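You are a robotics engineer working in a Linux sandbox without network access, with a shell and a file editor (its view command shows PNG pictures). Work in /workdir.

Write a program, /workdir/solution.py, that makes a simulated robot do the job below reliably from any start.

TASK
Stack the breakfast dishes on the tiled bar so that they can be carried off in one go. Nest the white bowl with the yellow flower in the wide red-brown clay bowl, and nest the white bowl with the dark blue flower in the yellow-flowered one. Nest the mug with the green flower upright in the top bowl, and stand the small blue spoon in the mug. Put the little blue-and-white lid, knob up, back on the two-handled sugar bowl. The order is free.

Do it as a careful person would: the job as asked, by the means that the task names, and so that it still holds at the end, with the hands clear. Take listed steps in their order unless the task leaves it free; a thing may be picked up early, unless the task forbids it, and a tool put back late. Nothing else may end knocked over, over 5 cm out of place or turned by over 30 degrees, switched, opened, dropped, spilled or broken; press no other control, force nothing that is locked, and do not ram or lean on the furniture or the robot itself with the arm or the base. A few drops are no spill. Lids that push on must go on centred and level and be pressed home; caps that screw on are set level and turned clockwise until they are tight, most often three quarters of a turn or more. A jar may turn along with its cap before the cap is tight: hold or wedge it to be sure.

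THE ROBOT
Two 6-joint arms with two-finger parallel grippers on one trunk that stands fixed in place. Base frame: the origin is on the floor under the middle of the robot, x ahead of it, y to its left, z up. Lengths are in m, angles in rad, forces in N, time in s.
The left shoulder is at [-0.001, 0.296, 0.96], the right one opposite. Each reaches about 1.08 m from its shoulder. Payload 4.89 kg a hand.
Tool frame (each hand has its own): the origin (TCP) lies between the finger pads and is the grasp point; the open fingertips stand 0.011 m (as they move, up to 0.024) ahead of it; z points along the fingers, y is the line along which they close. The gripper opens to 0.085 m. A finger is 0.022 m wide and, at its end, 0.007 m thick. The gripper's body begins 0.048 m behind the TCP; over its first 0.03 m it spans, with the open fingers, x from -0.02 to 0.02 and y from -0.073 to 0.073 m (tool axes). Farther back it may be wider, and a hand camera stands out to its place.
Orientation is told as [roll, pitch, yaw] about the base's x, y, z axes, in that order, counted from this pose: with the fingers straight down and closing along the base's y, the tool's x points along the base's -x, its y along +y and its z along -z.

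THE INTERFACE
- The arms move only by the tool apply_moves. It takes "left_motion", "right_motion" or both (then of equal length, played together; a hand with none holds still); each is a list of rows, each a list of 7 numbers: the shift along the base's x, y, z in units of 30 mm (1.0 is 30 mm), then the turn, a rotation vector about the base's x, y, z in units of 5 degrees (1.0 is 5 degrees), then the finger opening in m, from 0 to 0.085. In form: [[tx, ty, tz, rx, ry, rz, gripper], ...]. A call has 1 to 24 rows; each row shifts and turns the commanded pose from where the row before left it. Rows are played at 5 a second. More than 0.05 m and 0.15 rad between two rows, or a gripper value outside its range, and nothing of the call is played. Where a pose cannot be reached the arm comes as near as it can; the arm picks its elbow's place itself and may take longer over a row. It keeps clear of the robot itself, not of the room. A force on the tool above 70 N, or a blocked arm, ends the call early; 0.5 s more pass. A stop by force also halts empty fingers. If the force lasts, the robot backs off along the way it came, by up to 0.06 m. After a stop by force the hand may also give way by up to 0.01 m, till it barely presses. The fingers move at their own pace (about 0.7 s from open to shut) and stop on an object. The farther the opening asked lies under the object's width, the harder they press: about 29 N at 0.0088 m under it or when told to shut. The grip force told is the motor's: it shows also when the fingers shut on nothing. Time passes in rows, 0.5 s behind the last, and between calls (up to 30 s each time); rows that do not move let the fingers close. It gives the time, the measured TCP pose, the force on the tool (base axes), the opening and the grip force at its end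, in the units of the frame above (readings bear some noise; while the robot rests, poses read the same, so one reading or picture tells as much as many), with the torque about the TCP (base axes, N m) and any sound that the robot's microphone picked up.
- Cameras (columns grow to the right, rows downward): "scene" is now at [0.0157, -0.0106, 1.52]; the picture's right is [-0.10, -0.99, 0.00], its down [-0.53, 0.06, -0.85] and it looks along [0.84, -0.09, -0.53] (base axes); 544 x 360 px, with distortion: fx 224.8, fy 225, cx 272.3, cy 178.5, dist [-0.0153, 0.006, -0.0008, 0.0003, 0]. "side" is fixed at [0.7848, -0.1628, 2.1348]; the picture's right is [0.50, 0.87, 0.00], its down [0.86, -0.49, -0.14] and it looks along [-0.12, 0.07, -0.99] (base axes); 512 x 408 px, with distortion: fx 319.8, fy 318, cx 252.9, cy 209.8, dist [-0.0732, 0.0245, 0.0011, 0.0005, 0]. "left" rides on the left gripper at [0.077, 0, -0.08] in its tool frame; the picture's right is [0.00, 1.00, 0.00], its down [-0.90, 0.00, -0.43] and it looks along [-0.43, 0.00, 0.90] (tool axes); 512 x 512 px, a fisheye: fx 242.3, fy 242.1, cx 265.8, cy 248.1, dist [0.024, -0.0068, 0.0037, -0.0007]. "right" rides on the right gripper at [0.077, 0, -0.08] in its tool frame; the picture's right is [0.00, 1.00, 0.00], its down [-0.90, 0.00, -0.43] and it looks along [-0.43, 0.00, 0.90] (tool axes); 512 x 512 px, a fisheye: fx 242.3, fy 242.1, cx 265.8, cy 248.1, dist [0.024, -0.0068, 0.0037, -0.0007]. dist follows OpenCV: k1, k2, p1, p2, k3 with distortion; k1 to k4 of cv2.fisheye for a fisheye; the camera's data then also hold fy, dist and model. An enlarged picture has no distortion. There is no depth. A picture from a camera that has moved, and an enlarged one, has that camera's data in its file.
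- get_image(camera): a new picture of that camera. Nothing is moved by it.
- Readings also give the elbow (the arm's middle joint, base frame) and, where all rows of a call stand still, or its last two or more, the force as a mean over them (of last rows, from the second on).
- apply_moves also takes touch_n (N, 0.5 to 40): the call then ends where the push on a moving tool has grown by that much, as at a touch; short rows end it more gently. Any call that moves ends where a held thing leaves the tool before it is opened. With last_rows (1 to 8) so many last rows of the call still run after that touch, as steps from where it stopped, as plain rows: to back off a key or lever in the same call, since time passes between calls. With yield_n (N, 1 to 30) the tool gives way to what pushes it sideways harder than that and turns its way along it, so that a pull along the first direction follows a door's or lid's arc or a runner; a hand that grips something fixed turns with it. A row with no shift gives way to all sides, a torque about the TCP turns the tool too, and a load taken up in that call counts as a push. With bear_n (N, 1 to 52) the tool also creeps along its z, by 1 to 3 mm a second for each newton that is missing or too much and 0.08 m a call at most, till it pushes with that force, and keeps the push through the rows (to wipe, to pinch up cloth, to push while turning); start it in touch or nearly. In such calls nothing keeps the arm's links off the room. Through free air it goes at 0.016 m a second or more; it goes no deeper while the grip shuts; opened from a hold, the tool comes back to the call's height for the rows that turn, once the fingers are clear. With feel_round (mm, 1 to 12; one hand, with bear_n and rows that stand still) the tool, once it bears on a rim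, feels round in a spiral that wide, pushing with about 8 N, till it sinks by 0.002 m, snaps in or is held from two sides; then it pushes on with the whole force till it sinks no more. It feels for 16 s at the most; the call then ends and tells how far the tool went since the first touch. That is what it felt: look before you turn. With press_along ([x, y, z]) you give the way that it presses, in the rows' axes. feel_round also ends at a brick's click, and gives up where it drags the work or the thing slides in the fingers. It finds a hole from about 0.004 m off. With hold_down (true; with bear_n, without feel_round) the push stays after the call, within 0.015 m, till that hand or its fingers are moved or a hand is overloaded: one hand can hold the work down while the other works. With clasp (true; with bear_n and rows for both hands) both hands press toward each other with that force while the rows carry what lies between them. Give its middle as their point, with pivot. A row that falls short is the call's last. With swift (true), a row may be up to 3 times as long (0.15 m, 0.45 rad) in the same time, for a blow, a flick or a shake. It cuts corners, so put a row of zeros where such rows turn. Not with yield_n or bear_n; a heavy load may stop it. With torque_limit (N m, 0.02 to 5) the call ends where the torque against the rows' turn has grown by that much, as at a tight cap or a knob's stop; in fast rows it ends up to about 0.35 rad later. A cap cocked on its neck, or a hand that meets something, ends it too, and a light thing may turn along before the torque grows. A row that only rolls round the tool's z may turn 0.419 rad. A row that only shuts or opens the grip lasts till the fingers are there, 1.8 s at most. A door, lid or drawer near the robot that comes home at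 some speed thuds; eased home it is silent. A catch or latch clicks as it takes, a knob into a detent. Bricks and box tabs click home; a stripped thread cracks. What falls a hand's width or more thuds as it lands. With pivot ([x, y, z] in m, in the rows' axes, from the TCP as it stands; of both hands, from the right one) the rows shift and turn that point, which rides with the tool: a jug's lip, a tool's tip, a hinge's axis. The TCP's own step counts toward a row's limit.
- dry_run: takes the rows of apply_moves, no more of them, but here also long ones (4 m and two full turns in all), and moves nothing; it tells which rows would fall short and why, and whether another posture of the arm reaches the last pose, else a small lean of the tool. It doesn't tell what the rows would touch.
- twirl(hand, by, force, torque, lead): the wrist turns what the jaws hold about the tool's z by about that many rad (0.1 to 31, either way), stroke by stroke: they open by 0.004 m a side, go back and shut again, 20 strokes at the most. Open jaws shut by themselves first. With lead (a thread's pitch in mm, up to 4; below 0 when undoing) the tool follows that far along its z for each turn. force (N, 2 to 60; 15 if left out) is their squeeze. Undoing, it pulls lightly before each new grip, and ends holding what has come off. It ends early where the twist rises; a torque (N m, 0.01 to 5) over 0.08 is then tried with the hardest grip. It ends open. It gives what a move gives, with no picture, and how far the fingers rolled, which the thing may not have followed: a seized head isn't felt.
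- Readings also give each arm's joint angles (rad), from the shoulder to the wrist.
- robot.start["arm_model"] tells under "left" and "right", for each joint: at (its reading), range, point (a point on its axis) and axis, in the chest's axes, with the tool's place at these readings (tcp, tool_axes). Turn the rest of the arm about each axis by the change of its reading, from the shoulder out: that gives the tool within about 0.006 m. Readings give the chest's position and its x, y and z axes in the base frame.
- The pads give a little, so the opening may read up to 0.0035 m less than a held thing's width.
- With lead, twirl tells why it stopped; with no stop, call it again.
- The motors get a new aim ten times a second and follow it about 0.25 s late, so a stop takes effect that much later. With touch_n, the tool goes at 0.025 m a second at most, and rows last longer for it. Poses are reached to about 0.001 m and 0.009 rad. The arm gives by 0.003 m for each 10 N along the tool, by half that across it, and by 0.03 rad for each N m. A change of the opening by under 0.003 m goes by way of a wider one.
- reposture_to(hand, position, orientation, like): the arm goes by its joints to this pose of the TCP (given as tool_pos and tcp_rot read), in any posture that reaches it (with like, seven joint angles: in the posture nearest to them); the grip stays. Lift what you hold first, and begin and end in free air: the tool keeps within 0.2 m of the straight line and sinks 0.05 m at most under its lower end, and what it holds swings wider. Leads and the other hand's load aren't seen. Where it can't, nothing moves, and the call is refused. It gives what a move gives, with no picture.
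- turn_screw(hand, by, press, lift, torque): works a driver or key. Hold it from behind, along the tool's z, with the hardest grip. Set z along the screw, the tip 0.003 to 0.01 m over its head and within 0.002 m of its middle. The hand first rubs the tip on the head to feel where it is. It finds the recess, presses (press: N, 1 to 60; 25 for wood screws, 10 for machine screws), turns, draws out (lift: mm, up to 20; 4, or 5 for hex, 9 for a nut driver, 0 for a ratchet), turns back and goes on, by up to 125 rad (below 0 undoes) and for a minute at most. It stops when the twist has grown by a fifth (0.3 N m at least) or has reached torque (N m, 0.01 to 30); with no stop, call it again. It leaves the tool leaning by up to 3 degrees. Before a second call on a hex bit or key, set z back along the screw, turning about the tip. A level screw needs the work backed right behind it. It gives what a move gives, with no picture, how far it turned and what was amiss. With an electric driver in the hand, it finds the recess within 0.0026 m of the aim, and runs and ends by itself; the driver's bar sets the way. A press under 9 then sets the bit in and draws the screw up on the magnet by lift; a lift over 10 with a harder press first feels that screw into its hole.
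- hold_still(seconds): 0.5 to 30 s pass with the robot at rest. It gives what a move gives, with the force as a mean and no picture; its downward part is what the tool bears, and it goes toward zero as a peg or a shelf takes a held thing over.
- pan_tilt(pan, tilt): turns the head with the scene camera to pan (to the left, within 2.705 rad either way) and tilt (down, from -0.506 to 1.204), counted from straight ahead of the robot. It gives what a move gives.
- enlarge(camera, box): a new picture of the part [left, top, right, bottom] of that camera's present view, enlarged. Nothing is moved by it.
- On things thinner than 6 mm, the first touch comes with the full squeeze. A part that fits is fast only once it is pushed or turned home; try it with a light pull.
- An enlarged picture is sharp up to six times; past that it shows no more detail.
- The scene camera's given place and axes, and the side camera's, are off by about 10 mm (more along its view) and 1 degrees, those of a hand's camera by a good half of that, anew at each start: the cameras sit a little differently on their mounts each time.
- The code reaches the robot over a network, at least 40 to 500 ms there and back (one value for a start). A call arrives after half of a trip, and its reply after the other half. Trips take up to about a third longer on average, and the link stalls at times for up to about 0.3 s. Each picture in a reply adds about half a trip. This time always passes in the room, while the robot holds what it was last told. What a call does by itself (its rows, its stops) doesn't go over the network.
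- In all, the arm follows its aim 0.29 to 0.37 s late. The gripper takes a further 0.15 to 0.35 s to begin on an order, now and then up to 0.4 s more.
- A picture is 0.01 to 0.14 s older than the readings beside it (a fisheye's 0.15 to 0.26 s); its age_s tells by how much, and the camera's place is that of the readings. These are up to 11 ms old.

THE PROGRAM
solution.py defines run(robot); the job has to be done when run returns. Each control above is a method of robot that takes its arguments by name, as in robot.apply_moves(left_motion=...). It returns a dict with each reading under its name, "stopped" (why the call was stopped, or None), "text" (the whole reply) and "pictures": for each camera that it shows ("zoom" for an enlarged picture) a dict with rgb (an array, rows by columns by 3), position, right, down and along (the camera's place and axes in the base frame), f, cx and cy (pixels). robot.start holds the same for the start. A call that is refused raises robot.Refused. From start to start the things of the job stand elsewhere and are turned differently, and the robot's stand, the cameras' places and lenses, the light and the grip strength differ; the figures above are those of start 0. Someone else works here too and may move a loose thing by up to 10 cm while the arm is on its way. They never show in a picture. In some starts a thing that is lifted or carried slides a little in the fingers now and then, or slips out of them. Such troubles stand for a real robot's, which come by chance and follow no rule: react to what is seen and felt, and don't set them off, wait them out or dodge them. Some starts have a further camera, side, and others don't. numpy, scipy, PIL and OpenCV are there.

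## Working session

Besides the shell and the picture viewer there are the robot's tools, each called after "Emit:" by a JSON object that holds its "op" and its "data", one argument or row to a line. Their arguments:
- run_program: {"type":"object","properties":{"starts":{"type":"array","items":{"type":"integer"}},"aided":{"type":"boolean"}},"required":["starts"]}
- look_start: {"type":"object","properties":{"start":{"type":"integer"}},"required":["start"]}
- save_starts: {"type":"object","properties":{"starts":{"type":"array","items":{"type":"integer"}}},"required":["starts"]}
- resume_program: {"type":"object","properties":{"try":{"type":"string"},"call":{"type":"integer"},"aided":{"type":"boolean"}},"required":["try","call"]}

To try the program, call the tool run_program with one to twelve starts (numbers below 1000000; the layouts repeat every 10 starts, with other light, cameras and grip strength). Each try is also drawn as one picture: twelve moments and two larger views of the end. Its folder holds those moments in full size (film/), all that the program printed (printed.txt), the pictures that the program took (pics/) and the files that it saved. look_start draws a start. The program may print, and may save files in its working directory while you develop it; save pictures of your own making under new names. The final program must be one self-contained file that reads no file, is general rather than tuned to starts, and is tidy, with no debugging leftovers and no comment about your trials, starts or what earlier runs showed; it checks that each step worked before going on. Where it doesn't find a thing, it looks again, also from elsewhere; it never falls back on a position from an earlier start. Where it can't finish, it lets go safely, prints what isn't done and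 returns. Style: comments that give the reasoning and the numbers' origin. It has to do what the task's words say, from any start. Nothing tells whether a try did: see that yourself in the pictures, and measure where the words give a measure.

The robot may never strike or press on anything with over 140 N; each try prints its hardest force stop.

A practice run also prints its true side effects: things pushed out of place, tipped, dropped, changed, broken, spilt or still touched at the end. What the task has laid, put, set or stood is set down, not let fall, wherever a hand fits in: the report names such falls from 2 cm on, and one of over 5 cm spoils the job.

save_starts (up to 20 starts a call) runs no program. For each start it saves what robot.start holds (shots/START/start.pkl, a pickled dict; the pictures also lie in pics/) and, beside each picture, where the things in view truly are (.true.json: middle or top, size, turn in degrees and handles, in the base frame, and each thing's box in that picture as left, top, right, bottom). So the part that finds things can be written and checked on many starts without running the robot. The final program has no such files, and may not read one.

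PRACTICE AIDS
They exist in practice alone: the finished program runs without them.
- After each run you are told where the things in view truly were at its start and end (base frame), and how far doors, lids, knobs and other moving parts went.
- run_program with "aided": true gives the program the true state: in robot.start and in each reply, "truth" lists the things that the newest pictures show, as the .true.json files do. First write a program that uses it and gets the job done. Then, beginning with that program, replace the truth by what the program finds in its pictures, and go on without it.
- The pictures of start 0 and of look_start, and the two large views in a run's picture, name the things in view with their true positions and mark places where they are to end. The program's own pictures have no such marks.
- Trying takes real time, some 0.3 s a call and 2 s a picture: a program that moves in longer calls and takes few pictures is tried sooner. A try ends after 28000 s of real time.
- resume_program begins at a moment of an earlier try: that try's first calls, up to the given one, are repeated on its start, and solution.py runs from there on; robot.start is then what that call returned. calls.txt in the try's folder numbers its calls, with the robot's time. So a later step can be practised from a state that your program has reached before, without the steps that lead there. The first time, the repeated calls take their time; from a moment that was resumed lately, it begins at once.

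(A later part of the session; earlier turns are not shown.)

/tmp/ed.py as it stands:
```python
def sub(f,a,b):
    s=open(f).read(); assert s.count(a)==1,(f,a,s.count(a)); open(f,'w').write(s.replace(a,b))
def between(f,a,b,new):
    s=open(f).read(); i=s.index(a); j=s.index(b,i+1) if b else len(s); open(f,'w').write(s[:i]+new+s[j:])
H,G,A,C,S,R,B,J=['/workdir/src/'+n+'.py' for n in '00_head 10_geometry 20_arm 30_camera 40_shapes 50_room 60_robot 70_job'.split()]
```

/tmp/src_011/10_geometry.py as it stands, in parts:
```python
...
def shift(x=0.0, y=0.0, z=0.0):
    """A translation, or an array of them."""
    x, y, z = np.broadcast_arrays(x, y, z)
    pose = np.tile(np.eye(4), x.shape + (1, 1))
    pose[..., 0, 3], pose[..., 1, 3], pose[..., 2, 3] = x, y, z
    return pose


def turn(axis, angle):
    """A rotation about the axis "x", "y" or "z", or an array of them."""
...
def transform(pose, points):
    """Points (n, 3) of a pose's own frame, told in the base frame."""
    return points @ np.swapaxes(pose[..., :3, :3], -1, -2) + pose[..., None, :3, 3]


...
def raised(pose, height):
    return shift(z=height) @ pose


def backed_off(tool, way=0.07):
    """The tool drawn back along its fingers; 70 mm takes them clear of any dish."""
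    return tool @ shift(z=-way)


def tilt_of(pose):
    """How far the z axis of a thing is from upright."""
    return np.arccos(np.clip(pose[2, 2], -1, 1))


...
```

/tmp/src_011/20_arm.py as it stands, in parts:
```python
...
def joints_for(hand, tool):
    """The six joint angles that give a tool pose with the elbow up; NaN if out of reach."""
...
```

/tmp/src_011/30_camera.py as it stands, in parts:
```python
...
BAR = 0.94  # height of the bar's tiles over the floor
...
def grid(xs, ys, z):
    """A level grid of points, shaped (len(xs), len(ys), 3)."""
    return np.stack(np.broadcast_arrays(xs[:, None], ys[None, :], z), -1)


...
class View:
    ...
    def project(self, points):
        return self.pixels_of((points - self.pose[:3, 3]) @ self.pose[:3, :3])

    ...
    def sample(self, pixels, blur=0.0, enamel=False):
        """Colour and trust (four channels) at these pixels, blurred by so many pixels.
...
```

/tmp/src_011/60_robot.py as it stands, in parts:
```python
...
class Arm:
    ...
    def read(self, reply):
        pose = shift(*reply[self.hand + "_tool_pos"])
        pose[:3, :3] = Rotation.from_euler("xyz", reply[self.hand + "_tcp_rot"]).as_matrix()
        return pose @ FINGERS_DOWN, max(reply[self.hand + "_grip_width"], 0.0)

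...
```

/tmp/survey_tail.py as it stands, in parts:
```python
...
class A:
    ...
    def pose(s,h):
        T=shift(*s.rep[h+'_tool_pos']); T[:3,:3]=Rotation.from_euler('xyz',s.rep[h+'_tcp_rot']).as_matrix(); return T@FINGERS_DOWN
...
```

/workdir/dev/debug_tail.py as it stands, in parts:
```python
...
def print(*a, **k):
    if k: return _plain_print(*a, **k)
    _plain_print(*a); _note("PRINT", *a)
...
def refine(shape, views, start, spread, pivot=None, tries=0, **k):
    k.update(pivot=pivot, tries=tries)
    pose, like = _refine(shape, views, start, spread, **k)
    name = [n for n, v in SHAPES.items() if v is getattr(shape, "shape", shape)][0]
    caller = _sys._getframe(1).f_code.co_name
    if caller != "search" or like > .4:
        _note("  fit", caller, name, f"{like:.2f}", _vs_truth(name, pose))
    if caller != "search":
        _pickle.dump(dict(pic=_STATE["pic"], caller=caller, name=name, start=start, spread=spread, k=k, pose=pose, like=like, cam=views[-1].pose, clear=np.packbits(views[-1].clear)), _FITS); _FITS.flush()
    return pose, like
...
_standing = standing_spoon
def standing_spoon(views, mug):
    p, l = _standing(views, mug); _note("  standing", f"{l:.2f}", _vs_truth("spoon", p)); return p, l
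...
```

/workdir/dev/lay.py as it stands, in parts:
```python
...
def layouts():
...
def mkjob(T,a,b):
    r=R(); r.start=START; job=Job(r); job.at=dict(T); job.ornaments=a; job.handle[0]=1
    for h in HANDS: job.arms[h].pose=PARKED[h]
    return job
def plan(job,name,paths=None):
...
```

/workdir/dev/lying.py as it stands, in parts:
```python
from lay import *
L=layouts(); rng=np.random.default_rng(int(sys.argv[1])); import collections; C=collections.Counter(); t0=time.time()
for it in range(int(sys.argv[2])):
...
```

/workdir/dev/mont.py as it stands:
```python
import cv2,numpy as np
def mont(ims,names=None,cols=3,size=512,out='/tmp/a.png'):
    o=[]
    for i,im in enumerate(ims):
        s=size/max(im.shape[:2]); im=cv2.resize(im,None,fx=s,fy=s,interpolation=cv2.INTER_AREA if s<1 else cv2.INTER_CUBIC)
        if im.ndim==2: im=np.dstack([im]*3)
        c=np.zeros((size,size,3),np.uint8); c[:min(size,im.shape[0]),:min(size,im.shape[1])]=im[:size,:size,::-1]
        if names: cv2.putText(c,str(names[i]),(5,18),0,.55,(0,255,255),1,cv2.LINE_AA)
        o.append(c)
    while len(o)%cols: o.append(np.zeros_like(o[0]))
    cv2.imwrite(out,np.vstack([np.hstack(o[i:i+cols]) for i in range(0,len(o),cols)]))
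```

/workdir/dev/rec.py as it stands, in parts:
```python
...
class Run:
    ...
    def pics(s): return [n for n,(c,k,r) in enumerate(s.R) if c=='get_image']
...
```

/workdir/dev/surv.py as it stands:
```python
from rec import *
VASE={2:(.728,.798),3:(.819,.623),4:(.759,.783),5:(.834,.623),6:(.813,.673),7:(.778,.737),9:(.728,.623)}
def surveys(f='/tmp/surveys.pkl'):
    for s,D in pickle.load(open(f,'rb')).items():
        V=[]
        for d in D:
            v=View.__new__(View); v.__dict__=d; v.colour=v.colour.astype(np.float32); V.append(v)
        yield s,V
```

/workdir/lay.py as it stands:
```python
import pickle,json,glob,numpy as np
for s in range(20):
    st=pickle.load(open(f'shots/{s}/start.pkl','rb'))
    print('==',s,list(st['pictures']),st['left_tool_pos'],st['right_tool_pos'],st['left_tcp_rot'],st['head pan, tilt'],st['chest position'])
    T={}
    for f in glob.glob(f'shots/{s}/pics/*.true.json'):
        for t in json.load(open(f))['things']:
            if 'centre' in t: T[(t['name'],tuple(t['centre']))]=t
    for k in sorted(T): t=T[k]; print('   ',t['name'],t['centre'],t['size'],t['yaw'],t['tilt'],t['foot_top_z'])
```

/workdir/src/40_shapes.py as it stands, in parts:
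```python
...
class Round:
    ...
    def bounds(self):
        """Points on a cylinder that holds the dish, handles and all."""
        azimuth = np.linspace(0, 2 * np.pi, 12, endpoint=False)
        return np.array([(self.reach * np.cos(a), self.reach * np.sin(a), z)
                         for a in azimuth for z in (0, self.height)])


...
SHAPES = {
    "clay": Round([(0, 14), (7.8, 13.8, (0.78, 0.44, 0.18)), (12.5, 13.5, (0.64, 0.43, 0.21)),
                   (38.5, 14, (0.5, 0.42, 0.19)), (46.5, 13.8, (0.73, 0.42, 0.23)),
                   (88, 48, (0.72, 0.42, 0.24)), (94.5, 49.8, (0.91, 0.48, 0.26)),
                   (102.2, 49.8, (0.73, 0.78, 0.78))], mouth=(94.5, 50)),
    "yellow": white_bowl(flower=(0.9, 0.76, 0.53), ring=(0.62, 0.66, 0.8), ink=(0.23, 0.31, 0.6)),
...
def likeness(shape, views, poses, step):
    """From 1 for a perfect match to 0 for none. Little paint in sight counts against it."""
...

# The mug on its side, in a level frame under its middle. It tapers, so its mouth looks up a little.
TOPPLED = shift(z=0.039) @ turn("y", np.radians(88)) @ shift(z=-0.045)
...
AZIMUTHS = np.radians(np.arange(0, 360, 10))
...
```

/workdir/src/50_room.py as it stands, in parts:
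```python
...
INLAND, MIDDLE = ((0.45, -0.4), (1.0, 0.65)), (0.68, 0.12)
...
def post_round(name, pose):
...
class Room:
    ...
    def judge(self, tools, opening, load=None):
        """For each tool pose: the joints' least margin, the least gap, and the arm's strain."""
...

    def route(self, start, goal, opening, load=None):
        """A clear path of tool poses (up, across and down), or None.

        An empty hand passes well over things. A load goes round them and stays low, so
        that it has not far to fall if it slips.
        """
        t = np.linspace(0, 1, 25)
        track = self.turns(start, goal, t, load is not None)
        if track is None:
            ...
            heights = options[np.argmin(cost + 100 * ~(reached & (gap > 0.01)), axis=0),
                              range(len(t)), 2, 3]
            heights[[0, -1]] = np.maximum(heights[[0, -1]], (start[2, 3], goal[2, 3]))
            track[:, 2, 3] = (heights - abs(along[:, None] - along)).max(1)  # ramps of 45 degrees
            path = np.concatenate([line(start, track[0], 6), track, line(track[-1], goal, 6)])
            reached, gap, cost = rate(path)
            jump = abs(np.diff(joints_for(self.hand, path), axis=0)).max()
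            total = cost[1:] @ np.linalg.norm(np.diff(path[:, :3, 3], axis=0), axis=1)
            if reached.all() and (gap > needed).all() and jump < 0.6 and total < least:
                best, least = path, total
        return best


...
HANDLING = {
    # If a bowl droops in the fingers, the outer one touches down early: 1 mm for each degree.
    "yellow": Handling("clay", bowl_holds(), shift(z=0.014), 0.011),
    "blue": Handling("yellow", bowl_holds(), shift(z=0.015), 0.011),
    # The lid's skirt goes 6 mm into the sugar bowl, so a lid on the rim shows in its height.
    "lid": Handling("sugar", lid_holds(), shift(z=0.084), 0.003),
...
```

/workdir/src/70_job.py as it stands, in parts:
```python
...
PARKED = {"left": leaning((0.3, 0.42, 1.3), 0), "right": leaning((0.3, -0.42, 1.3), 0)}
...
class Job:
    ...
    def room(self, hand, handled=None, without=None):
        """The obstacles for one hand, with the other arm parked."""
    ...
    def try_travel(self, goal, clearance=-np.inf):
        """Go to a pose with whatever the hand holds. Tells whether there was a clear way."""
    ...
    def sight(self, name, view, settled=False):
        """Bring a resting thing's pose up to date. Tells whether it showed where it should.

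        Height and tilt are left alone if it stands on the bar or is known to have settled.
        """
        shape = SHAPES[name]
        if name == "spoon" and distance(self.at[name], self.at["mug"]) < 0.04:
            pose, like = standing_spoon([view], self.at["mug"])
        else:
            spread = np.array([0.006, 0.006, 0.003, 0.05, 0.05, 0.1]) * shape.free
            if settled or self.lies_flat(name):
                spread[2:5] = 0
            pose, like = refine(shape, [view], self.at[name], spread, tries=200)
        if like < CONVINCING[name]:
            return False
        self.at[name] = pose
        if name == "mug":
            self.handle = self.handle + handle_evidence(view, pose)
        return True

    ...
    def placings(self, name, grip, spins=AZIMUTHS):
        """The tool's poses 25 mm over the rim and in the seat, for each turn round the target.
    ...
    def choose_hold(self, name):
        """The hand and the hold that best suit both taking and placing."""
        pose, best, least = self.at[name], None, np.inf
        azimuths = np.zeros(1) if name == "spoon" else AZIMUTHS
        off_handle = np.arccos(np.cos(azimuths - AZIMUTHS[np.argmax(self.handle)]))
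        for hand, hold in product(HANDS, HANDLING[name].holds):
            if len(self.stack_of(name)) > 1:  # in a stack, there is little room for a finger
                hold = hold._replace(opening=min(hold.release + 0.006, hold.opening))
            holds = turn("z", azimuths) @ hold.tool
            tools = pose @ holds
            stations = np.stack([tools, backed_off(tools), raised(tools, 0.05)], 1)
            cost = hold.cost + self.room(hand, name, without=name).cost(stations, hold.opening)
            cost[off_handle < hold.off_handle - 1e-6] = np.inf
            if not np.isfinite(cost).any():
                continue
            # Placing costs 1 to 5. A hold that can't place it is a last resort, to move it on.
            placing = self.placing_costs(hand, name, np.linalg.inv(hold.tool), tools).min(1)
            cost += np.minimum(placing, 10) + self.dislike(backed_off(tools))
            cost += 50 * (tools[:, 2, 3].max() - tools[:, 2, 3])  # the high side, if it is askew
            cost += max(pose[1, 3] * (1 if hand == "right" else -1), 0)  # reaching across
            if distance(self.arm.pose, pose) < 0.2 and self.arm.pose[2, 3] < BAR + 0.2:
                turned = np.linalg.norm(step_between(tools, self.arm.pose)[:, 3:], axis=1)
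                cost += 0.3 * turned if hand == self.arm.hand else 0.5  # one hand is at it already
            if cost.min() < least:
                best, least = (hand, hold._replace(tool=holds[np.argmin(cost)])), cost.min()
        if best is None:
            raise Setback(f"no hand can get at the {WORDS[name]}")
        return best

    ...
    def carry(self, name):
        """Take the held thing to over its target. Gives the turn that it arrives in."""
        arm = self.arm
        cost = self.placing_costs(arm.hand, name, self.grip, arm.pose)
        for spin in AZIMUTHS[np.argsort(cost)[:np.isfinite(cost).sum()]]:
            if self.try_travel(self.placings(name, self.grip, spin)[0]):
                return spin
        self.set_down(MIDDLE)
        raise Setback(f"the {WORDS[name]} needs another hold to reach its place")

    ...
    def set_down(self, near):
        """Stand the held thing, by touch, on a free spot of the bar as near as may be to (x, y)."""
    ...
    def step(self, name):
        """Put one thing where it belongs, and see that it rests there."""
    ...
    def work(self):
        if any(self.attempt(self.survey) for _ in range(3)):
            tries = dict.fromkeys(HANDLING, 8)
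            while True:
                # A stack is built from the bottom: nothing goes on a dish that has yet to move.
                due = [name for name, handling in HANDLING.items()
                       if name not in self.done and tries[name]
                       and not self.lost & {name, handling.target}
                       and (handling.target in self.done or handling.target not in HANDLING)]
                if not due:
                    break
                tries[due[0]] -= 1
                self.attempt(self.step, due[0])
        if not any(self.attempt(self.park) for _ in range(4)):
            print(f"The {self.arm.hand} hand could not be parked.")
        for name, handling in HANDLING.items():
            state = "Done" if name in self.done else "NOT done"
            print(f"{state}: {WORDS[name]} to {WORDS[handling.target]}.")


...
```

View /tmp/a.png

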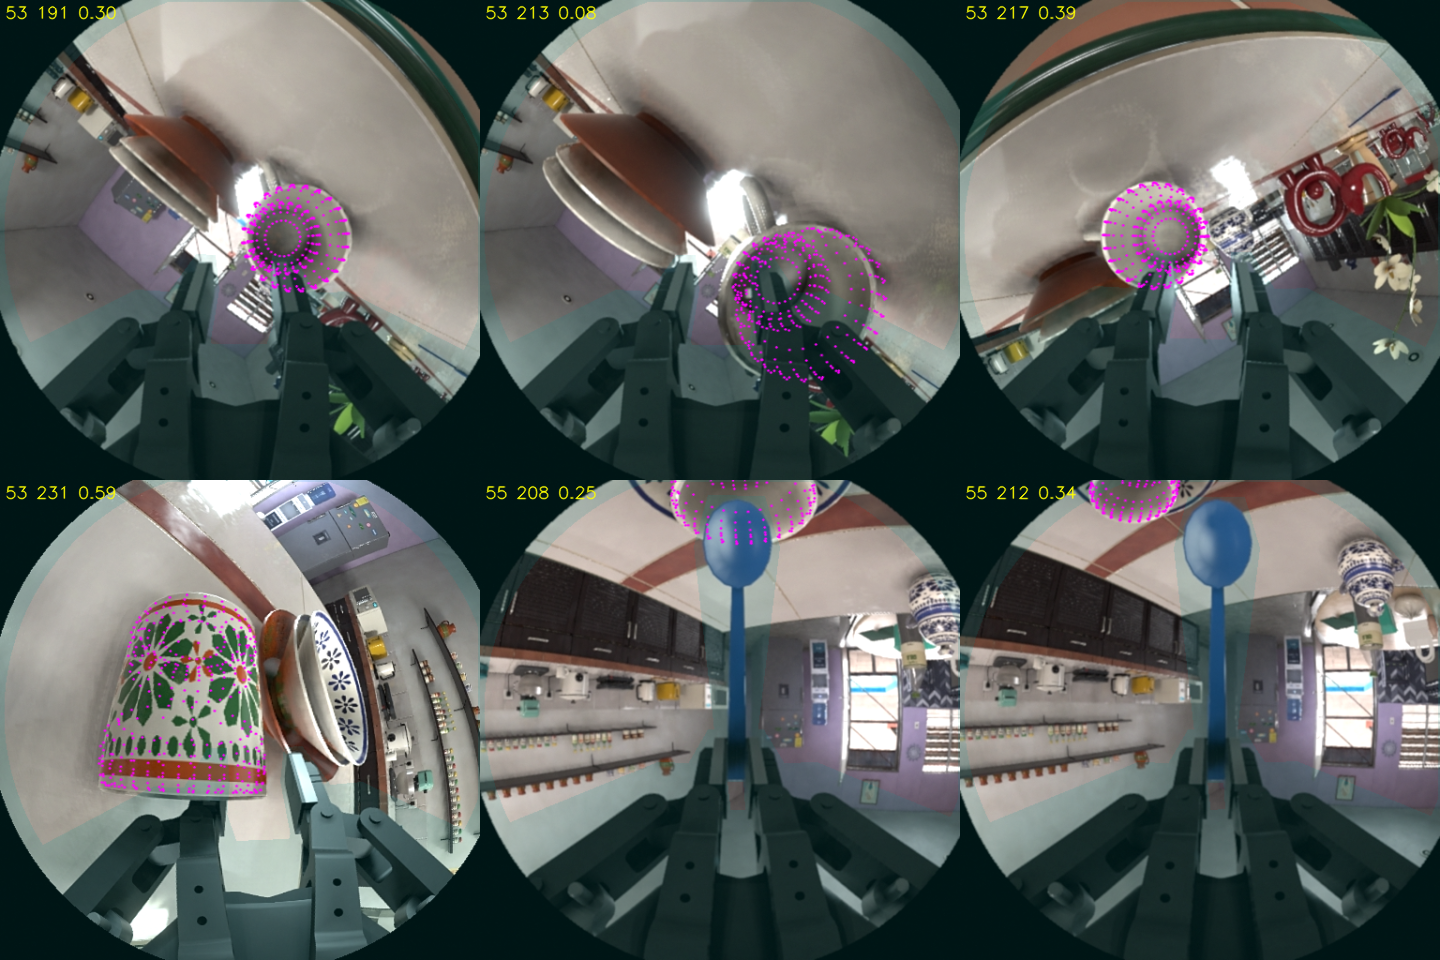

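```bash
cd /workdir && python - <<'EOF'
exec(open('/tmp/ed.py').read())
between(S,'# The mug on its side, in a level frame','def standing_spoon','''def pattern(sharp, soft):
    """Cues, from a sharp and a soft look at a grid of places: any pattern or hue."""
    return np.minimum(np.linalg.norm(sharp - soft, axis=-1) + 0.25 * abs(soft[..., 2]), 0.15)


def spoon_blue(sharp, soft):
    return sharp[..., 2] - sharp[..., 1]


def leaf_green(sharp, soft):
    return np.float32((sharp[..., 1] < -0.2 * sharp[..., 0] - 0.02) & (sharp[..., 2] < -0.02))


def promising(views, places, cue, width, count):
    """So many of a grid of places as show most of a cue within that width (in cells)."""
    promise = sights = 0.0
    for view in views:
        pixels = view.project(places)
        sharp, soft = view.sample(pixels), view.sample(pixels, 2)
        promise += cv2.GaussianBlur(cue(sharp[..., :3], soft[..., :3]), (0, 0), width) * sharp[..., 3]
        sights += sharp[..., 3]
    return places.reshape(-1, 3)[np.argsort(-promise / (sights + 0.5), axis=None)[:count]]


def best_fits(shape, views, poses, step, spread):
    """The best few of the poses, each refined about its middle and given with its likeness."""
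    score, fits = likeness(shape, views, poses, step), []
    middles = shift(*(poses @ shift(z=shape.height / 2))[:, :3, 3].T)
    worth_a_try = max(0.5 * score.max(), 0)
    while len(fits) < 4 and score.max() > worth_a_try:
        best = np.argmax(score)
        score[np.linalg.norm(middles[:, :2, 3] - middles[best, :2, 3], axis=1) < 0.02] = -1
        fits.append(refine(shape, views, poses[best], spread, pivot=middles[best]))
    return fits


def search(name, views, xs, ys, height):
    """Poses in which the thing may stand upright at that height, each with its likeness."""
    shape = SHAPES[name]
    places = grid(np.arange(*xs, 0.006), np.arange(*ys, 0.006), height + shape.height / 2)
    if name == "spoon":
        places = promising(views, places, spoon_blue, 0.3, 150)
        poses = shift(*places.T)[:, None] @ turn("z", np.radians(np.arange(0, 360, 7.5)))
    else:  # the mug, plain white inside, stands out least
        poses = shift(*promising(views, places, pattern, 0.4 * shape.radius / 0.006,
                                 15000 if name == "mug" else 4000).T)
    # The lid's and the sugar bowl's narrow bands blur away at the coarser step.
    fits = best_fits(shape, views, raised(poses.reshape(-1, 4, 4), -shape.height / 2),
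                     0.003 if name in ("lid", "sugar") else 0.006,
                     [0.01, 0.01, 0, 0, 0, 0.2] * shape.free)
    # The white bowls are alike but for their colours: the better match names the bowl.
    twin = {"yellow": "blue", "blue": "yellow"}.get(name)
    return [(pose, like) for pose, like in fits
            if twin is None or like > likeness(SHAPES[twin], views, pose[None], 0.002)[0]]


def tumbled_mug(views, xs, ys, bowls):
    """Poses in which a fallen mug may lie on the bar, or lean on or in one of the bowls.

    bowls holds their shapes and poses. The mug's green flowers then face up and give it away.
    """
    def ground(points):
        return np.max([BAR + 0 * points[..., 2]] + [
            pose[2, 3] + np.interp(np.linalg.norm(points[..., :2] - pose[:2, 3], axis=-1),
                                   *bowl.corners.T, right=-1) for bowl, pose in bowls], axis=0)

    shape = SHAPES["mug"]
    places = grid(np.arange(*xs, 0.006), np.arange(*ys, 0.006), 0)
    places[..., 2] = ground(places) + 0.05
    places = promising(views, places, leaf_green, 3, 100)
    frames = (shift(*places.T)[:, None] @ turn("z", np.radians(range(0, 360, 15)))).reshape(-1, 4, 4)
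    # It tapers, so it lies on the bar at 88 degrees, with its middle 39 mm up.
    poses = [raised(frames, BAR + 0.039 - frames[:, 2, 3])
             @ turn("y", np.radians(88)) @ shift(z=-shape.height / 2)]
    wall = np.array([(0.039 * np.cos(a), 0.039 * np.sin(a), z)
                     for a in AZIMUTHS[::3] for z in np.linspace(0, shape.height, 8)])
    for tilt in np.radians(range(28, 120, 15)):
        tilted = frames @ turn("y", tilt) @ shift(z=-shape.height / 2)
        points = transform(tilted, wall)
        under = ground(points)
        poses.append(raised(tilted, (under - points[..., 2]).max(1))[under.max(1) > BAR])
    return best_fits(shape, views, np.concatenate(poses), 0.003, [0.01] * 3 + [0.2] * 3)


''')
sub(J,'''        if name == "mug":
            fits += search(name, views, *area, BAR, toppled=True)
''','''        if name == "mug" and was is not None:
            # Its painted wall scores 0.15 more than its inside does, and so may a false fit.
            bowls = [(SHAPES[bowl], self.at[bowl]) for bowl in ("clay", "yellow", "blue")
                     if bowl in self.at]
            fits += [fit for fit in tumbled_mug(views, *area, bowls) if fit[1] > 0.55]
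''')
sub('/workdir/dev/debug_tail.py','''    if caller != "search" or like > .4:''','''    if caller != "best_fits" or like > .4:''')
sub('/workdir/dev/debug_tail.py','''    if caller != "search":''','''    if caller != "best_fits":''')
sub('/workdir/dev/lying.py','L=layouts();',"TOPPLED=shift(z=0.039)@turn('y',np.radians(88))@shift(z=-0.045); L=layouts();")
EOF
cat > dev/t.tmp.py <<'EOF'
from rec import *
cases=[('012_start52',125),('012_start54',132),('012_start53',185),('012_start57',161),('011_start51',113),('011_start43',123),('010_start45',196)]
for run,n in cases[int(sys.argv[1])::2]:
    r=Run(run); P=[p for p in r.pics() if p>n][:2]; V=[r.view(p) for p in P]
    at={}
    for f in r.F:
        if f['pic']<n and f['name'] in('clay','yellow','blue') and f['caller']=='sight': at[f['name']]=f['pose']
    bowls=[(SHAPES[k],v) for k,v in at.items()]
    t=[t for v in V for t in v.truth if 'mug' in t['name'] and 'centre' in t]; c=V[0].tool[:2,3]; t0=time.time()
    fits=tumbled_mug(V,(c[0]-.22,c[0]+.22),(c[1]-.22,c[1]+.22),bowls)
    print(run,P,f'{time.time()-t0:.0f}s',t[0]['centre'] if t else None,t[0].get('tilt') if t else None,[(round(float(l),2),(p@shift(z=.045))[:3,3].round(3).tolist(),round(np.degrees(tilt_of(p)))) for p,l in fits],flush=True)
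EOF
cd dev && (OMP_NUM_THREADS=1 python t.tmp.py 0 & OMP_NUM_THREADS=1 python t.tmp.py 1; wait)
```

```text
012_start52 [126, 128] 19s [0.465, 0.262, 1.01] 56 [(0.77, [0.467, 0.252, 0.996], 55)]
012_start53 [186, 188] 17s [0.582, 0.006, 0.97] 88 [(0.75, [0.582, 0.022, 0.978], 88), (0.33, [0.563, -0.004, 0.992], 64)]
011_start51 [114, 116] 6s [0.628, 0.33, 0.97] 88 [(0.73, [0.616, 0.322, 0.977], 88), (0.71, [0.617, 0.323, 0.977], 88), (0.72, [0.615, 0.322, 0.977], 88)]
012_start54 [133, 135] 45s [0.525, -0.01, 1.03] 76 [(0.52, [0.51, -0.02, 1.031], 108), (0.34, [0.495, -0.028, 1.043], 52), (0.26, [0.495, -0.002, 1.042], 27), (0.32, [0.536, -0.023, 0.977], 90)]
010_start45 [197, 199] 7s [0.406, 0.211, 0.969] 88 [(0.76, [0.418, 0.202, 0.977], 89), (0.73, [0.419, 0.2, 0.977], 88), (0.7, [0.417, 0.203, 0.977], 89)]
012_start57 [162, 164] 8s [0.474, 0.195, 0.986] 0 [(0.2, [0.416, 0.299, 0.977], 78), (0.14, [0.426, 0.224, 0.983], 84), (0.2, [0.418, 0.28, 0.978], 75), (0.16, [0.418, 0.252, 0.991], 88)]
011_start43 [124, 126] 7s [0.523, 0.035, 0.987] 89 [(0.76, [0.525, 0.054, 0.979], 88), (0.77, [0.526, 0.051, 0.98], 89)]
```

```bash
cd /workdir && python - <<'EOF'
exec(open('/tmp/ed.py').read())
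between(S,'def best_fits','def search','''def best_fits(shape, views, poses, step, spread):
    """The best few of the poses, each refined about its middle and given with its likeness."""
    score, fits = likeness(shape, views, poses, step), []
    worth_a_try = max(0.5 * score.max(), 0)
    while len(fits) < 5 and score.max() > worth_a_try:
        best = poses[np.argmax(score)]
        score[np.linalg.norm(poses[:, :3, 3] - best[:3, 3], axis=1) < 0.025] = -1
        middle = shift(*(best @ shift(z=shape.height / 2))[:3, 3])
        fits.append(refine(shape, views, best, spread, pivot=middle))
    return fits


''')
EOF
cd dev && sed -i 's/^cases=.*/cases=[("012_start52",125),("012_start54",132),("012_start54",136),("012_start54",138)]/' t.tmp.py && (OMP_NUM_THREADS=1 python t.tmp.py 0 & OMP_NUM_THREADS=1 python t.tmp.py 1; wait)
```

```text
012_start52 [126, 128] 17s [0.465, 0.262, 1.01] 56 [(0.77, [0.467, 0.252, 0.996], 55), (0.77, [0.468, 0.252, 0.996], 55)]
012_start54 [133, 135] 45s [0.525, -0.01, 1.03] 76 [(0.52, [0.51, -0.02, 1.031], 108), (0.31, [0.508, -0.019, 1.041], 61), (0.23, [0.489, -0.021, 1.047], 28), (0.24, [0.497, 0.001, 1.046], 118), (0.32, [0.536, -0.023, 0.977], 90)]
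012_start54 [137, 139] 50s [0.525, -0.01, 1.03] 76 [(0.63, [0.508, -0.015, 1.031], 75), (0.3, [0.487, -0.012, 1.043], 29), (0.34, [0.533, -0.01, 1.041], 77), (0.31, [0.509, -0.023, 1.04], 117), (0.26, [0.487, -0.036, 1.055], 29)]
012_start54 [139, 141] 48s [0.525, -0.01, 1.03] 76 [(0.64, [0.508, -0.014, 1.03], 76), (0.33, [0.482, -0.026, 1.043], 73), (0.28, [0.524, 0.012, 1.072], 29), (0.38, [0.511, -0.022, 1.04], 117), (0.24, [0.479, -0.014, 1.057], 29)]
```

```bash
cd /workdir/dev && cat > t2.tmp.py <<'EOF'
from rec import *
import data
step=float(sys.argv[1]); _b=data.best_fits
def bf(shape,views,poses,st,spread):
    fits=_b(shape,views,poses,step,spread)
    if fits:
        p=max(fits,key=lambda f:f[1])[0]@shift(z=.0915)@turn('y',np.pi); fits.append(refine(shape,views,p,spread,pivot=shift(*(p@shift(z=.045))[:3,3])))
    return fits
data.best_fits=bf
cases=[('012_start52',125),('012_start54',132),('012_start54',134),('012_start54',138),('012_start53',185),('012_start57',161),('011_start51',113),('011_start43',123),('010_start45',196)]
for run,n in cases:
    r=Run(run); P=[p for p in r.pics() if p>n][:2]; V=[r.view(p) for p in P]
    at={}
    for f in r.F:
        if f['pic']<n and f['name'] in('clay','yellow','blue') and f['caller']=='sight': at[f['name']]=f['pose']
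    bowls=[(SHAPES[k],v) for k,v in at.items()]; c=V[0].tool[:2,3]; t0=time.time()
    fits=tumbled_mug(V,(c[0]-.22,c[0]+.22),(c[1]-.22,c[1]+.22),bowls)
    print(step,run,P,f'{time.time()-t0:.0f}s',[(round(float(l),2),round(np.degrees(tilt_of(p)))) for p,l in fits],flush=True)
EOF
(OMP_NUM_THREADS=1 python t2.tmp.py .004 > /tmp/l1.txt & OMP_NUM_THREADS=1 python t2.tmp.py .006 > /tmp/l2.txt; wait; cat /tmp/l1.txt /tmp/l2.txt)
```

```text
0.004 012_start52 [126, 128] 17s [(0.77, 55), (0.77, 55), (0.56, 128)]
0.004 012_start54 [133, 135] 43s [(0.52, 108), (0.24, 118), (0.31, 61), (0.23, 28), (0.23, 117), (0.59, 76)]
0.004 012_start54 [135, 137] 39s [(0.25, 118), (0.27, 29), (0.51, 107), (0.6, 76), (0.24, 89), (0.51, 106)]
0.004 012_start54 [139, 141] 37s [(0.41, 66), (0.38, 117), (0.33, 73), (0.48, 107), (0.23, 101), (0.64, 76)]
0.004 012_start53 [186, 188] 15s [(0.75, 88), (0.56, 93), (0.75, 88), (0.55, 93)]
0.004 012_start57 [162, 164] 8s [(0.2, 78), (0.14, 84), (0.18, 77), (0.09, 88), (0.12, 85), (0.11, 101)]
0.004 011_start51 [114, 116] 7s [(0.73, 88), (0.55, 93), (0.59, 87), (0.53, 93)]
0.004 011_start43 [124, 126] 5s [(0.76, 88), (0.52, 91), (0.52, 91)]
0.004 010_start45 [197, 199] 8s [(0.76, 89), (0.73, 88), (0.52, 92), (0.54, 93), (0.75, 89), (0.54, 93)]
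0.006 012_start52 [126, 128] 10s [(0.77, 55), (0.75, 55), (0.77, 55), (0.56, 44), (0.32, 44), (0.55, 128)]
0.006 012_start54 [133, 135] 20s [(0.24, 118), (0.52, 107), (0.31, 61), (0.39, 76), (0.17, 116), (0.6, 76)]
0.006 012_start54 [135, 137] 19s [(0.51, 106), (0.17, 96), (0.29, 48), (0.62, 76), (0.12, 78), (0.51, 106)]
0.006 012_start54 [139, 141] 19s [(0.64, 76), (0.48, 107), (0.23, 120), (0.38, 117), (0.38, 69), (0.5, 107)]
0.006 012_start53 [186, 188] 10s [(0.75, 88), (0.75, 88), (0.56, 93), (0.58, 95), (0.27, 108), (0.55, 93)]
0.006 012_start57 [162, 164] 7s [(0.11, 87), (0.1, 90), (0.04, 87), (0.08, 84), (0.06, 93), (0.09, 94)]
0.006 011_start51 [114, 116] 5s [(0.73, 88), (0.59, 87), (0.56, 93), (0.53, 93)]
0.006 011_start43 [124, 126] 5s [(0.76, 88), (0.52, 91), (0.77, 89), (0.52, 91)]
0.006 010_start45 [197, 199] 6s [(0.76, 89), (0.73, 88), (0.54, 93), (0.7, 89), (0.54, 93)]
```

```bash
cd /workdir && python - <<'EOF'
exec(open('/tmp/ed.py').read())
sub(S,'''    return best_fits(shape, views, np.concatenate(poses), 0.003, [0.01] * 3 + [0.2] * 3)
''','''    spread = [0.01] * 3 + [0.2] * 3
    fits = best_fits(shape, views, np.concatenate(poses), 0.006, spread)
    # With an orange band at either end, it fits nearly as well end for end: try both ways.
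    flipped = [pose @ shift(z=shape.height) @ turn("y", np.pi) for pose, like in fits if like > 0.4]
    return fits + (best_fits(shape, views, np.array(flipped), 0.006, spread) if flipped else [])
''')
sub(J,'''            # Its painted wall scores 0.15 more than its inside does, and so may a false fit.
''','')
sub(J,'''if fit[1] > 0.55]
''','''if fit[1] > 0.5]
''')
sub(J,'''            fits += [fit for fit in tumbled''','''            # Its painted wall scores 0.6 to 0.75; stripes and edges elsewhere up to 0.4.
            fits += [fit for fit in tumbled''')
sub(J,'''            cost += max(pose[1, 3] *''','''            camera = (tools @ shift(0.077, 0, -0.08))[:, 2, 3]  # from low down it sees little paint
            cost += 60 * np.maximum(post_round(name, pose).top + 0.025 - camera, 0)
            cost += max(pose[1, 3] *''')
sub(J,'''            if self.try_travel(self.placings(name, self.grip, spin)[0]):
''','''            hover = self.placings(name, self.grip, spin)[0]
            # With the spoon's tip over it, the mug would be at the very edge of the picture.
            if self.try_travel(backed_off(hover) if name == "spoon" else hover):
''')
sub(J,'dict.fromkeys(HANDLING, 8)','dict.fromkeys(HANDLING, 12)')
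EOF
cat > dev/t.tmp.py <<'EOF'
from lay import *
L=layouts(); T,a,b=L[3]; job=mkjob(T,a,b)
for n in ('yellow','blue'): job.at[n]=shift(*job.at[HANDLING[n].target][:3,3])@HANDLING[n].seat
job.at['lid']=shift(.957,.088,BAR)
h,job.hold=job.choose_hold('lid'); job.arm=arm=job.arms[h]; tool=job.at['lid']@job.hold.tool; print(h,joints_for(h,tool),np.degrees(np.arccos(-tool[2,2])))
job.grip=np.linalg.inv(job.hold.tool); job.around='lid'; job.at.pop('lid'); arm.pose=raised(tool,.035); arm.opening=0; arm.width=.036
load=transform(job.grip,SHAPES['lid'].bounds()); room=job.room(h); print('start',room.judge(arm.pose,.036,load))
def tt(goal):
    p=room.route(arm.pose,goal,.036,load); print((goal@job.grip)[:2,3].round(2),p is not None,np.round(room.judge(goal,.036,load),3),joints_for(h,goal).round(1)); return p is not None
job.try_travel=tt; arm.slide=lambda *a,**k:None; job.let_go=lambda g:None
job.set_down(MIDDLE)
EOF
cd dev; OMP_NUM_THREADS=1 python t.tmp.py | head -12
```

```text
right [ 0.2449  1.1535  0.4807  2.326   0.9875 -0.5868] 50.0
start (np.float64(0.14932860832379258), np.float64(-0.021061998720010564), np.float64(0.6072507421553675))
[0.81 0.09] False [0.379 0.044 0.509] [ 0.2  0.8  0.9  2.   0.7 -1.2]
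[0.81 0.09] False [0.35  0.044 0.574] [ 0.2  0.9  0.7  1.7  0.7 -1.5]
[0.81 0.09] False [0.445 0.035 0.451] [ 0.2  0.8  1.1  2.3  0.8 -1. ]
[0.81 0.04] False [0.364 0.043 0.506] [ 0.2  0.8  1.   2.   0.7 -1.3]
[0.81 0.04] False [0.348 0.059 0.553] [ 0.2  0.9  0.8  1.6  0.7 -1.6]
[0.86 0.04] False [0.501 0.047 0.423] [ 0.2  0.8  1.   2.4  0.9 -0.8]
[0.81 0.09] False [1.047 0.034 0.247] [ 0.4  0.7  1.3  2.9  1.5 -0.1]
[0.81 0.09] False [1.02  0.038 0.252] [0.5 0.7 1.3 2.9 1.7 0.1]
[0.86 0.04] False [0.414 0.06  0.484] [ 0.2  0.8  0.9  2.1  0.8 -1.1]
[0.81 0.04] False [0.215 0.059 0.682] [ 0.2  1.   0.5  1.3  0.7 -1.8]
```

```bash
cd /workdir && python - <<'EOF'
exec(open('/tmp/ed.py').read())
between(R,'        tightest = self.judge','        def rate','''        # It keeps 8 mm clear, but may begin or end in a tighter spot if it gains room from there.
        first, last = self.judge(np.array([start, goal]), opening, load)[1] - 0.002
        gone = np.pad(along, 6, "edge")
        needed = np.minimum(np.minimum(first + 0.3 * gone, last + 0.3 * gone[::-1]), 0.008)

''')
EOF
cd dev; OMP_NUM_THREADS=1 python t.tmp.py | head -12; cat > t2.tmp.py <<'EOF'
from lay import *
L=layouts()
for s,(T,a,b) in sorted(L.items()):
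    job=mkjob(T,a,b); t0=time.time()
    print(s,' | '.join(plan(job,n) for n in ['yellow','blue','lid','mug','spoon'][:5]).split(' | ',2)[2],flush=True)
EOF
(OMP_NUM_THREADS=1 python t2.tmp.py > /tmp/l1.txt; OMP_NUM_THREADS=1 python lying.py 3 3 | grep -E "NO|REL|Count" >> /tmp/l1.txt) & OMP_NUM_THREADS=1 python disp.py 1 3 > /tmp/l2.txt; wait; cat /tmp/l1.txt /tmp/l2.txt
```

```text
right [ 0.2449  1.1535  0.4807  2.326   0.9875 -0.5868] 50.0
start (np.float64(0.14932860832379258), np.float64(-0.021061998720010564), np.float64(0.6072507421553675))
[0.81 0.09] False [0.379 0.044 0.509] [ 0.2  0.8  0.9  2.   0.7 -1.2]
[0.81 0.09] False [0.35  0.044 0.574] [ 0.2  0.9  0.7  1.7  0.7 -1.5]
[0.81 0.09] False [0.445 0.035 0.451] [ 0.2  0.8  1.1  2.3  0.8 -1. ]
[0.81 0.04] False [0.364 0.043 0.506] [ 0.2  0.8  1.   2.   0.7 -1.3]
[0.81 0.04] False [0.348 0.059 0.553] [ 0.2  0.9  0.8  1.6  0.7 -1.6]
[0.86 0.04] False [0.501 0.047 0.423] [ 0.2  0.8  1.   2.4  0.9 -0.8]
[0.81 0.09] False [1.047 0.034 0.247] [ 0.4  0.7  1.3  2.9  1.5 -0.1]
[0.81 0.09] False [1.02  0.038 0.252] [0.5 0.7 1.3 2.9 1.7 0.1]
[0.86 0.04] False [0.414 0.06  0.484] [ 0.2  0.8  0.9  2.1  0.8 -1.1]
[0.81 0.04] False [0.215 0.059 0.682] [ 0.2  1.   0.5  1.3  0.7 -1.8]
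0 lid l l35 -14>-10 c0.5  | mug l l0 0>0 c0.4  | spoon l l15 -129>-29 c0.6 
1 lid l l35 -26>-10 c0.6  | mug l l0 0>0 c0.4  | spoon l l28 83>-50 c0.5 
2 lid l l35 -7>9 c0.4  | mug l l0 0>0 c0.4  | spoon l l28 114>-100 c0.6 
3 lid l l50 -12>39 c1.0  | mug l l0 0>0 c0.5  | spoon l l0 0>-29 c0.9 
4 lid l l35 -18>0 c0.4  | mug l l0 0>0 c0.4  | spoon l l28 -76>-9 c0.5 
5 lid l l35 -38>-9 c0.5  | mug l l0 0>0 c0.4  | spoon l l0 0>-29 c1.0 
6 lid l l35 -29>-9 c0.6  | mug l l0 0>0 c0.4  | spoon l l15 -88>-20 c0.7 
7 lid l l35 -19>-10 c0.4  | mug l l0 0>0 c0.4  | spoon l l28 41>-140 c0.7 
8 lid l l35 -47>29 c0.7  | mug l l0 0>0 c0.4  | spoon l l15 -121>-40 c0.7 
9 lid r l35 25>39 c0.5  | mug l l0 0>0 c0.4  | spoon l l28 -55>-40 c0.5 
3 [0.67 0.14] yaw 13 ha -60 mouthgap 0.12 az 180 lean 75 mug RELAY left True
4 [0.56 0.14] yaw -106 ha -60 mouthgap 0.00 az 170 lean 75 mug RELAY left True
0 [0.58 0.11] yaw -85 ha 60 mouthgap 0.00 az 180 lean 75 mug RELAY left True
2 [0.48 0.43] yaw 22 ha 219 mouthgap 0.08 az -1 lean -1 mug NONE
5 [0.5  0.14] yaw -5 ha -60 mouthgap 0.09 az 136 lean 45 mug l l56 141>-29 c0.5 NOWAY[0, 1, 1]
1 [0.68 0.06] yaw -115 ha 60 mouthgap 0.00 az 170 lean 75 mug RELAY left True
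3 [0.69 0.12] yaw 34 ha -60 mouthgap 0.11 az 180 lean 75 mug RELAY left True
7 [0.55 0.13] yaw 19 ha 60 mouthgap 0.17 az 126 lean 45 mug l l50 171>-30 c0.5 NOWAY[0, 1, 1]
Counter({'ok': 22, 'RELAY': 5, 'NOWAY': 2, 'NONE': 1}) 37.393439531326294
0 spoon [0.73 0.39] -129 spoon RELAY left True
3 lid [ 0.96 -0.16] -102 lid RELAY right True
6 spoon [0.7  0.28] -88 spoon RELAY left True
5 spoon [0.64 0.36] -135 spoon RELAY left True
4 147 118.93651247024536
```

```bash
cd /workdir/dev && cat > dbgroute.py <<'EOF'
import data, inspect, re
from data import *
src=open('/workdir/src/50_room.py').read()
i=src.index('    def route'); j=src.index('# ----',i)
body=src[i:j].replace("            if reached.all()","            print(bulge,'reach',np.where(~reached)[0],'gap',np.where(gap<=needed)[0],(gap-needed).min().round(3),'jump',round(jump,2),'z',path[[0,6,9,18,30,-1],2,3].round(2))\n            if reached.all()")
exec('class Dbg(Room):\n'+body,data.__dict__); Dbg=data.Dbg
def dbg(room,*a): return Dbg(room.hand,room.posts,room.handled).route(*a)
EOF
cat >> t.tmp.py <<'EOF'
from dbgroute import dbg
def tt(goal):
    dbg(room,arm.pose,goal,.036,load); return True
job.try_travel=tt; print('DBG'); job.set_down(MIDDLE)
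TOPPLED=shift(z=0.039)@turn('y',np.radians(88))@shift(z=-0.045)
for s,p,yaw,ha in ((5,(.5,.14),-5,-60),(7,(.55,.13),19,60)):
    T,a,b=L[s]; job=mkjob(T,a,b)
    for n in ('yellow','blue','lid'): job.at[n]=shift(*job.at[HANDLING[n].target][:3,3])@HANDLING[n].seat
    job.at['mug']=shift(*p,BAR)@turn('z',np.radians(yaw))@TOPPLED; job.handle[:]=0; job.handle[int(round(ha/10))%36]=1
    h,H=job.choose_hold('mug'); g=backed_off(job.at['mug']@H.tool); print(h,joints_for(h,g).round(2),job.room(h).judge(g,.032)); dbg(job.room(h),PARKED[h],g,.032)
EOF
OMP_NUM_THREADS=1 python t.tmp.py | sed -n '/DBG/,$p'
```

```text
DBG
0 reach [3 4 5 6 7 8 9] gap [] 0.002 jump nan z [1.05 1.14 1.14 1.14 1.06 1.05]
0.06 reach [3 4 5 6 7 8 9] gap [] 0.002 jump nan z [1.05 1.14 1.14 1.14 1.06 1.05]
-0.06 reach [ 3  4  5  6  7  8  9 10 11 12 13 14 15] gap [] 0.002 jump nan z [1.05 1.14 1.14 1.14 1.09 1.05]
0.13 reach [3 4 5 6 7 8 9] gap [] 0.002 jump nan z [1.05 1.14 1.14 1.14 1.06 1.05]
-0.13 reach [ 3  4  5  6  7  8  9 10 11 12 13 14 15] gap [] 0.002 jump nan z [1.05 1.14 1.14 1.14 1.09 1.05]
0.22 reach [3 4 5 6 7 8 9] gap [] 0.002 jump nan z [1.05 1.14 1.14 1.14 1.06 1.05]
-0.22 reach [ 3  4  5  6  7  8  9 10 11 12 13 14 15] gap [] 0.002 jump nan z [1.05 1.14 1.14 1.14 1.09 1.05]
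left [0.38 0.99 0.4  0.44 1.81 0.72] (np.float64(0.15226834011430335), np.float64(0.01416729519260269), np.float64(0.5208509797950779))
0 reach [30 31] gap [] 0.006 jump 0.19 z [1.3  1.3  1.27 1.17 1.08 1.05]
0.06 reach [30 31] gap [] 0.006 jump 0.17 z [1.3  1.3  1.27 1.17 1.08 1.05]
-0.06 reach [30 31 32] gap [] 0.006 jump nan z [1.3  1.3  1.27 1.17 1.09 1.05]
0.13 reach [30 31] gap [] 0.006 jump 0.14 z [1.3  1.3  1.27 1.17 1.08 1.05]
-0.13 reach [30 31 32] gap [] 0.006 jump nan z [1.3  1.3  1.27 1.17 1.09 1.05]
0.22 reach [16 17 18 19 20 21 22 23 24 25 26 27 28 29 30 31 32 33] gap [] 0.006 jump nan z [1.3  1.3  1.27 1.33 1.11 1.05]
-0.22 reach [30 31 32] gap [] 0.006 jump nan z [1.3  1.3  1.27 1.17 1.09 1.05]
left [0.19 1.   0.33 0.46 1.54 0.73] (np.float64(0.08482365205853015), np.float64(0.013502391565336384), np.float64(0.6286447105065575))
0 reach [30 31 32 33] gap [] 0.006 jump nan z [1.3  1.3  1.27 1.17 1.08 1.05]
0.06 reach [30 31 32 33] gap [] 0.006 jump nan z [1.3  1.3  1.27 1.17 1.08 1.05]
-0.06 reach [30 31 32 33] gap [] 0.006 jump nan z [1.3  1.3  1.27 1.17 1.08 1.05]
0.13 reach [] gap [] 0.006 jump 0.16 z [1.3  1.3  1.27 1.17 1.06 1.05]
-0.13 reach [30 31 32 33 34] gap [] 0.006 jump nan z [1.3  1.3  1.27 1.17 1.09 1.05]
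0.22 reach [15 16 17 18 19 20 21 22 23 24 25 26 27 28 29 30 31 32 33 34] gap [] 0.006 jump nan z [1.3  1.3  1.27 1.36 1.12 1.05]
-0.22 reach [30 31 32 33 34] gap [] 0.006 jump nan z [1.3  1.3  1.27 1.17 1.09 1.05]
```

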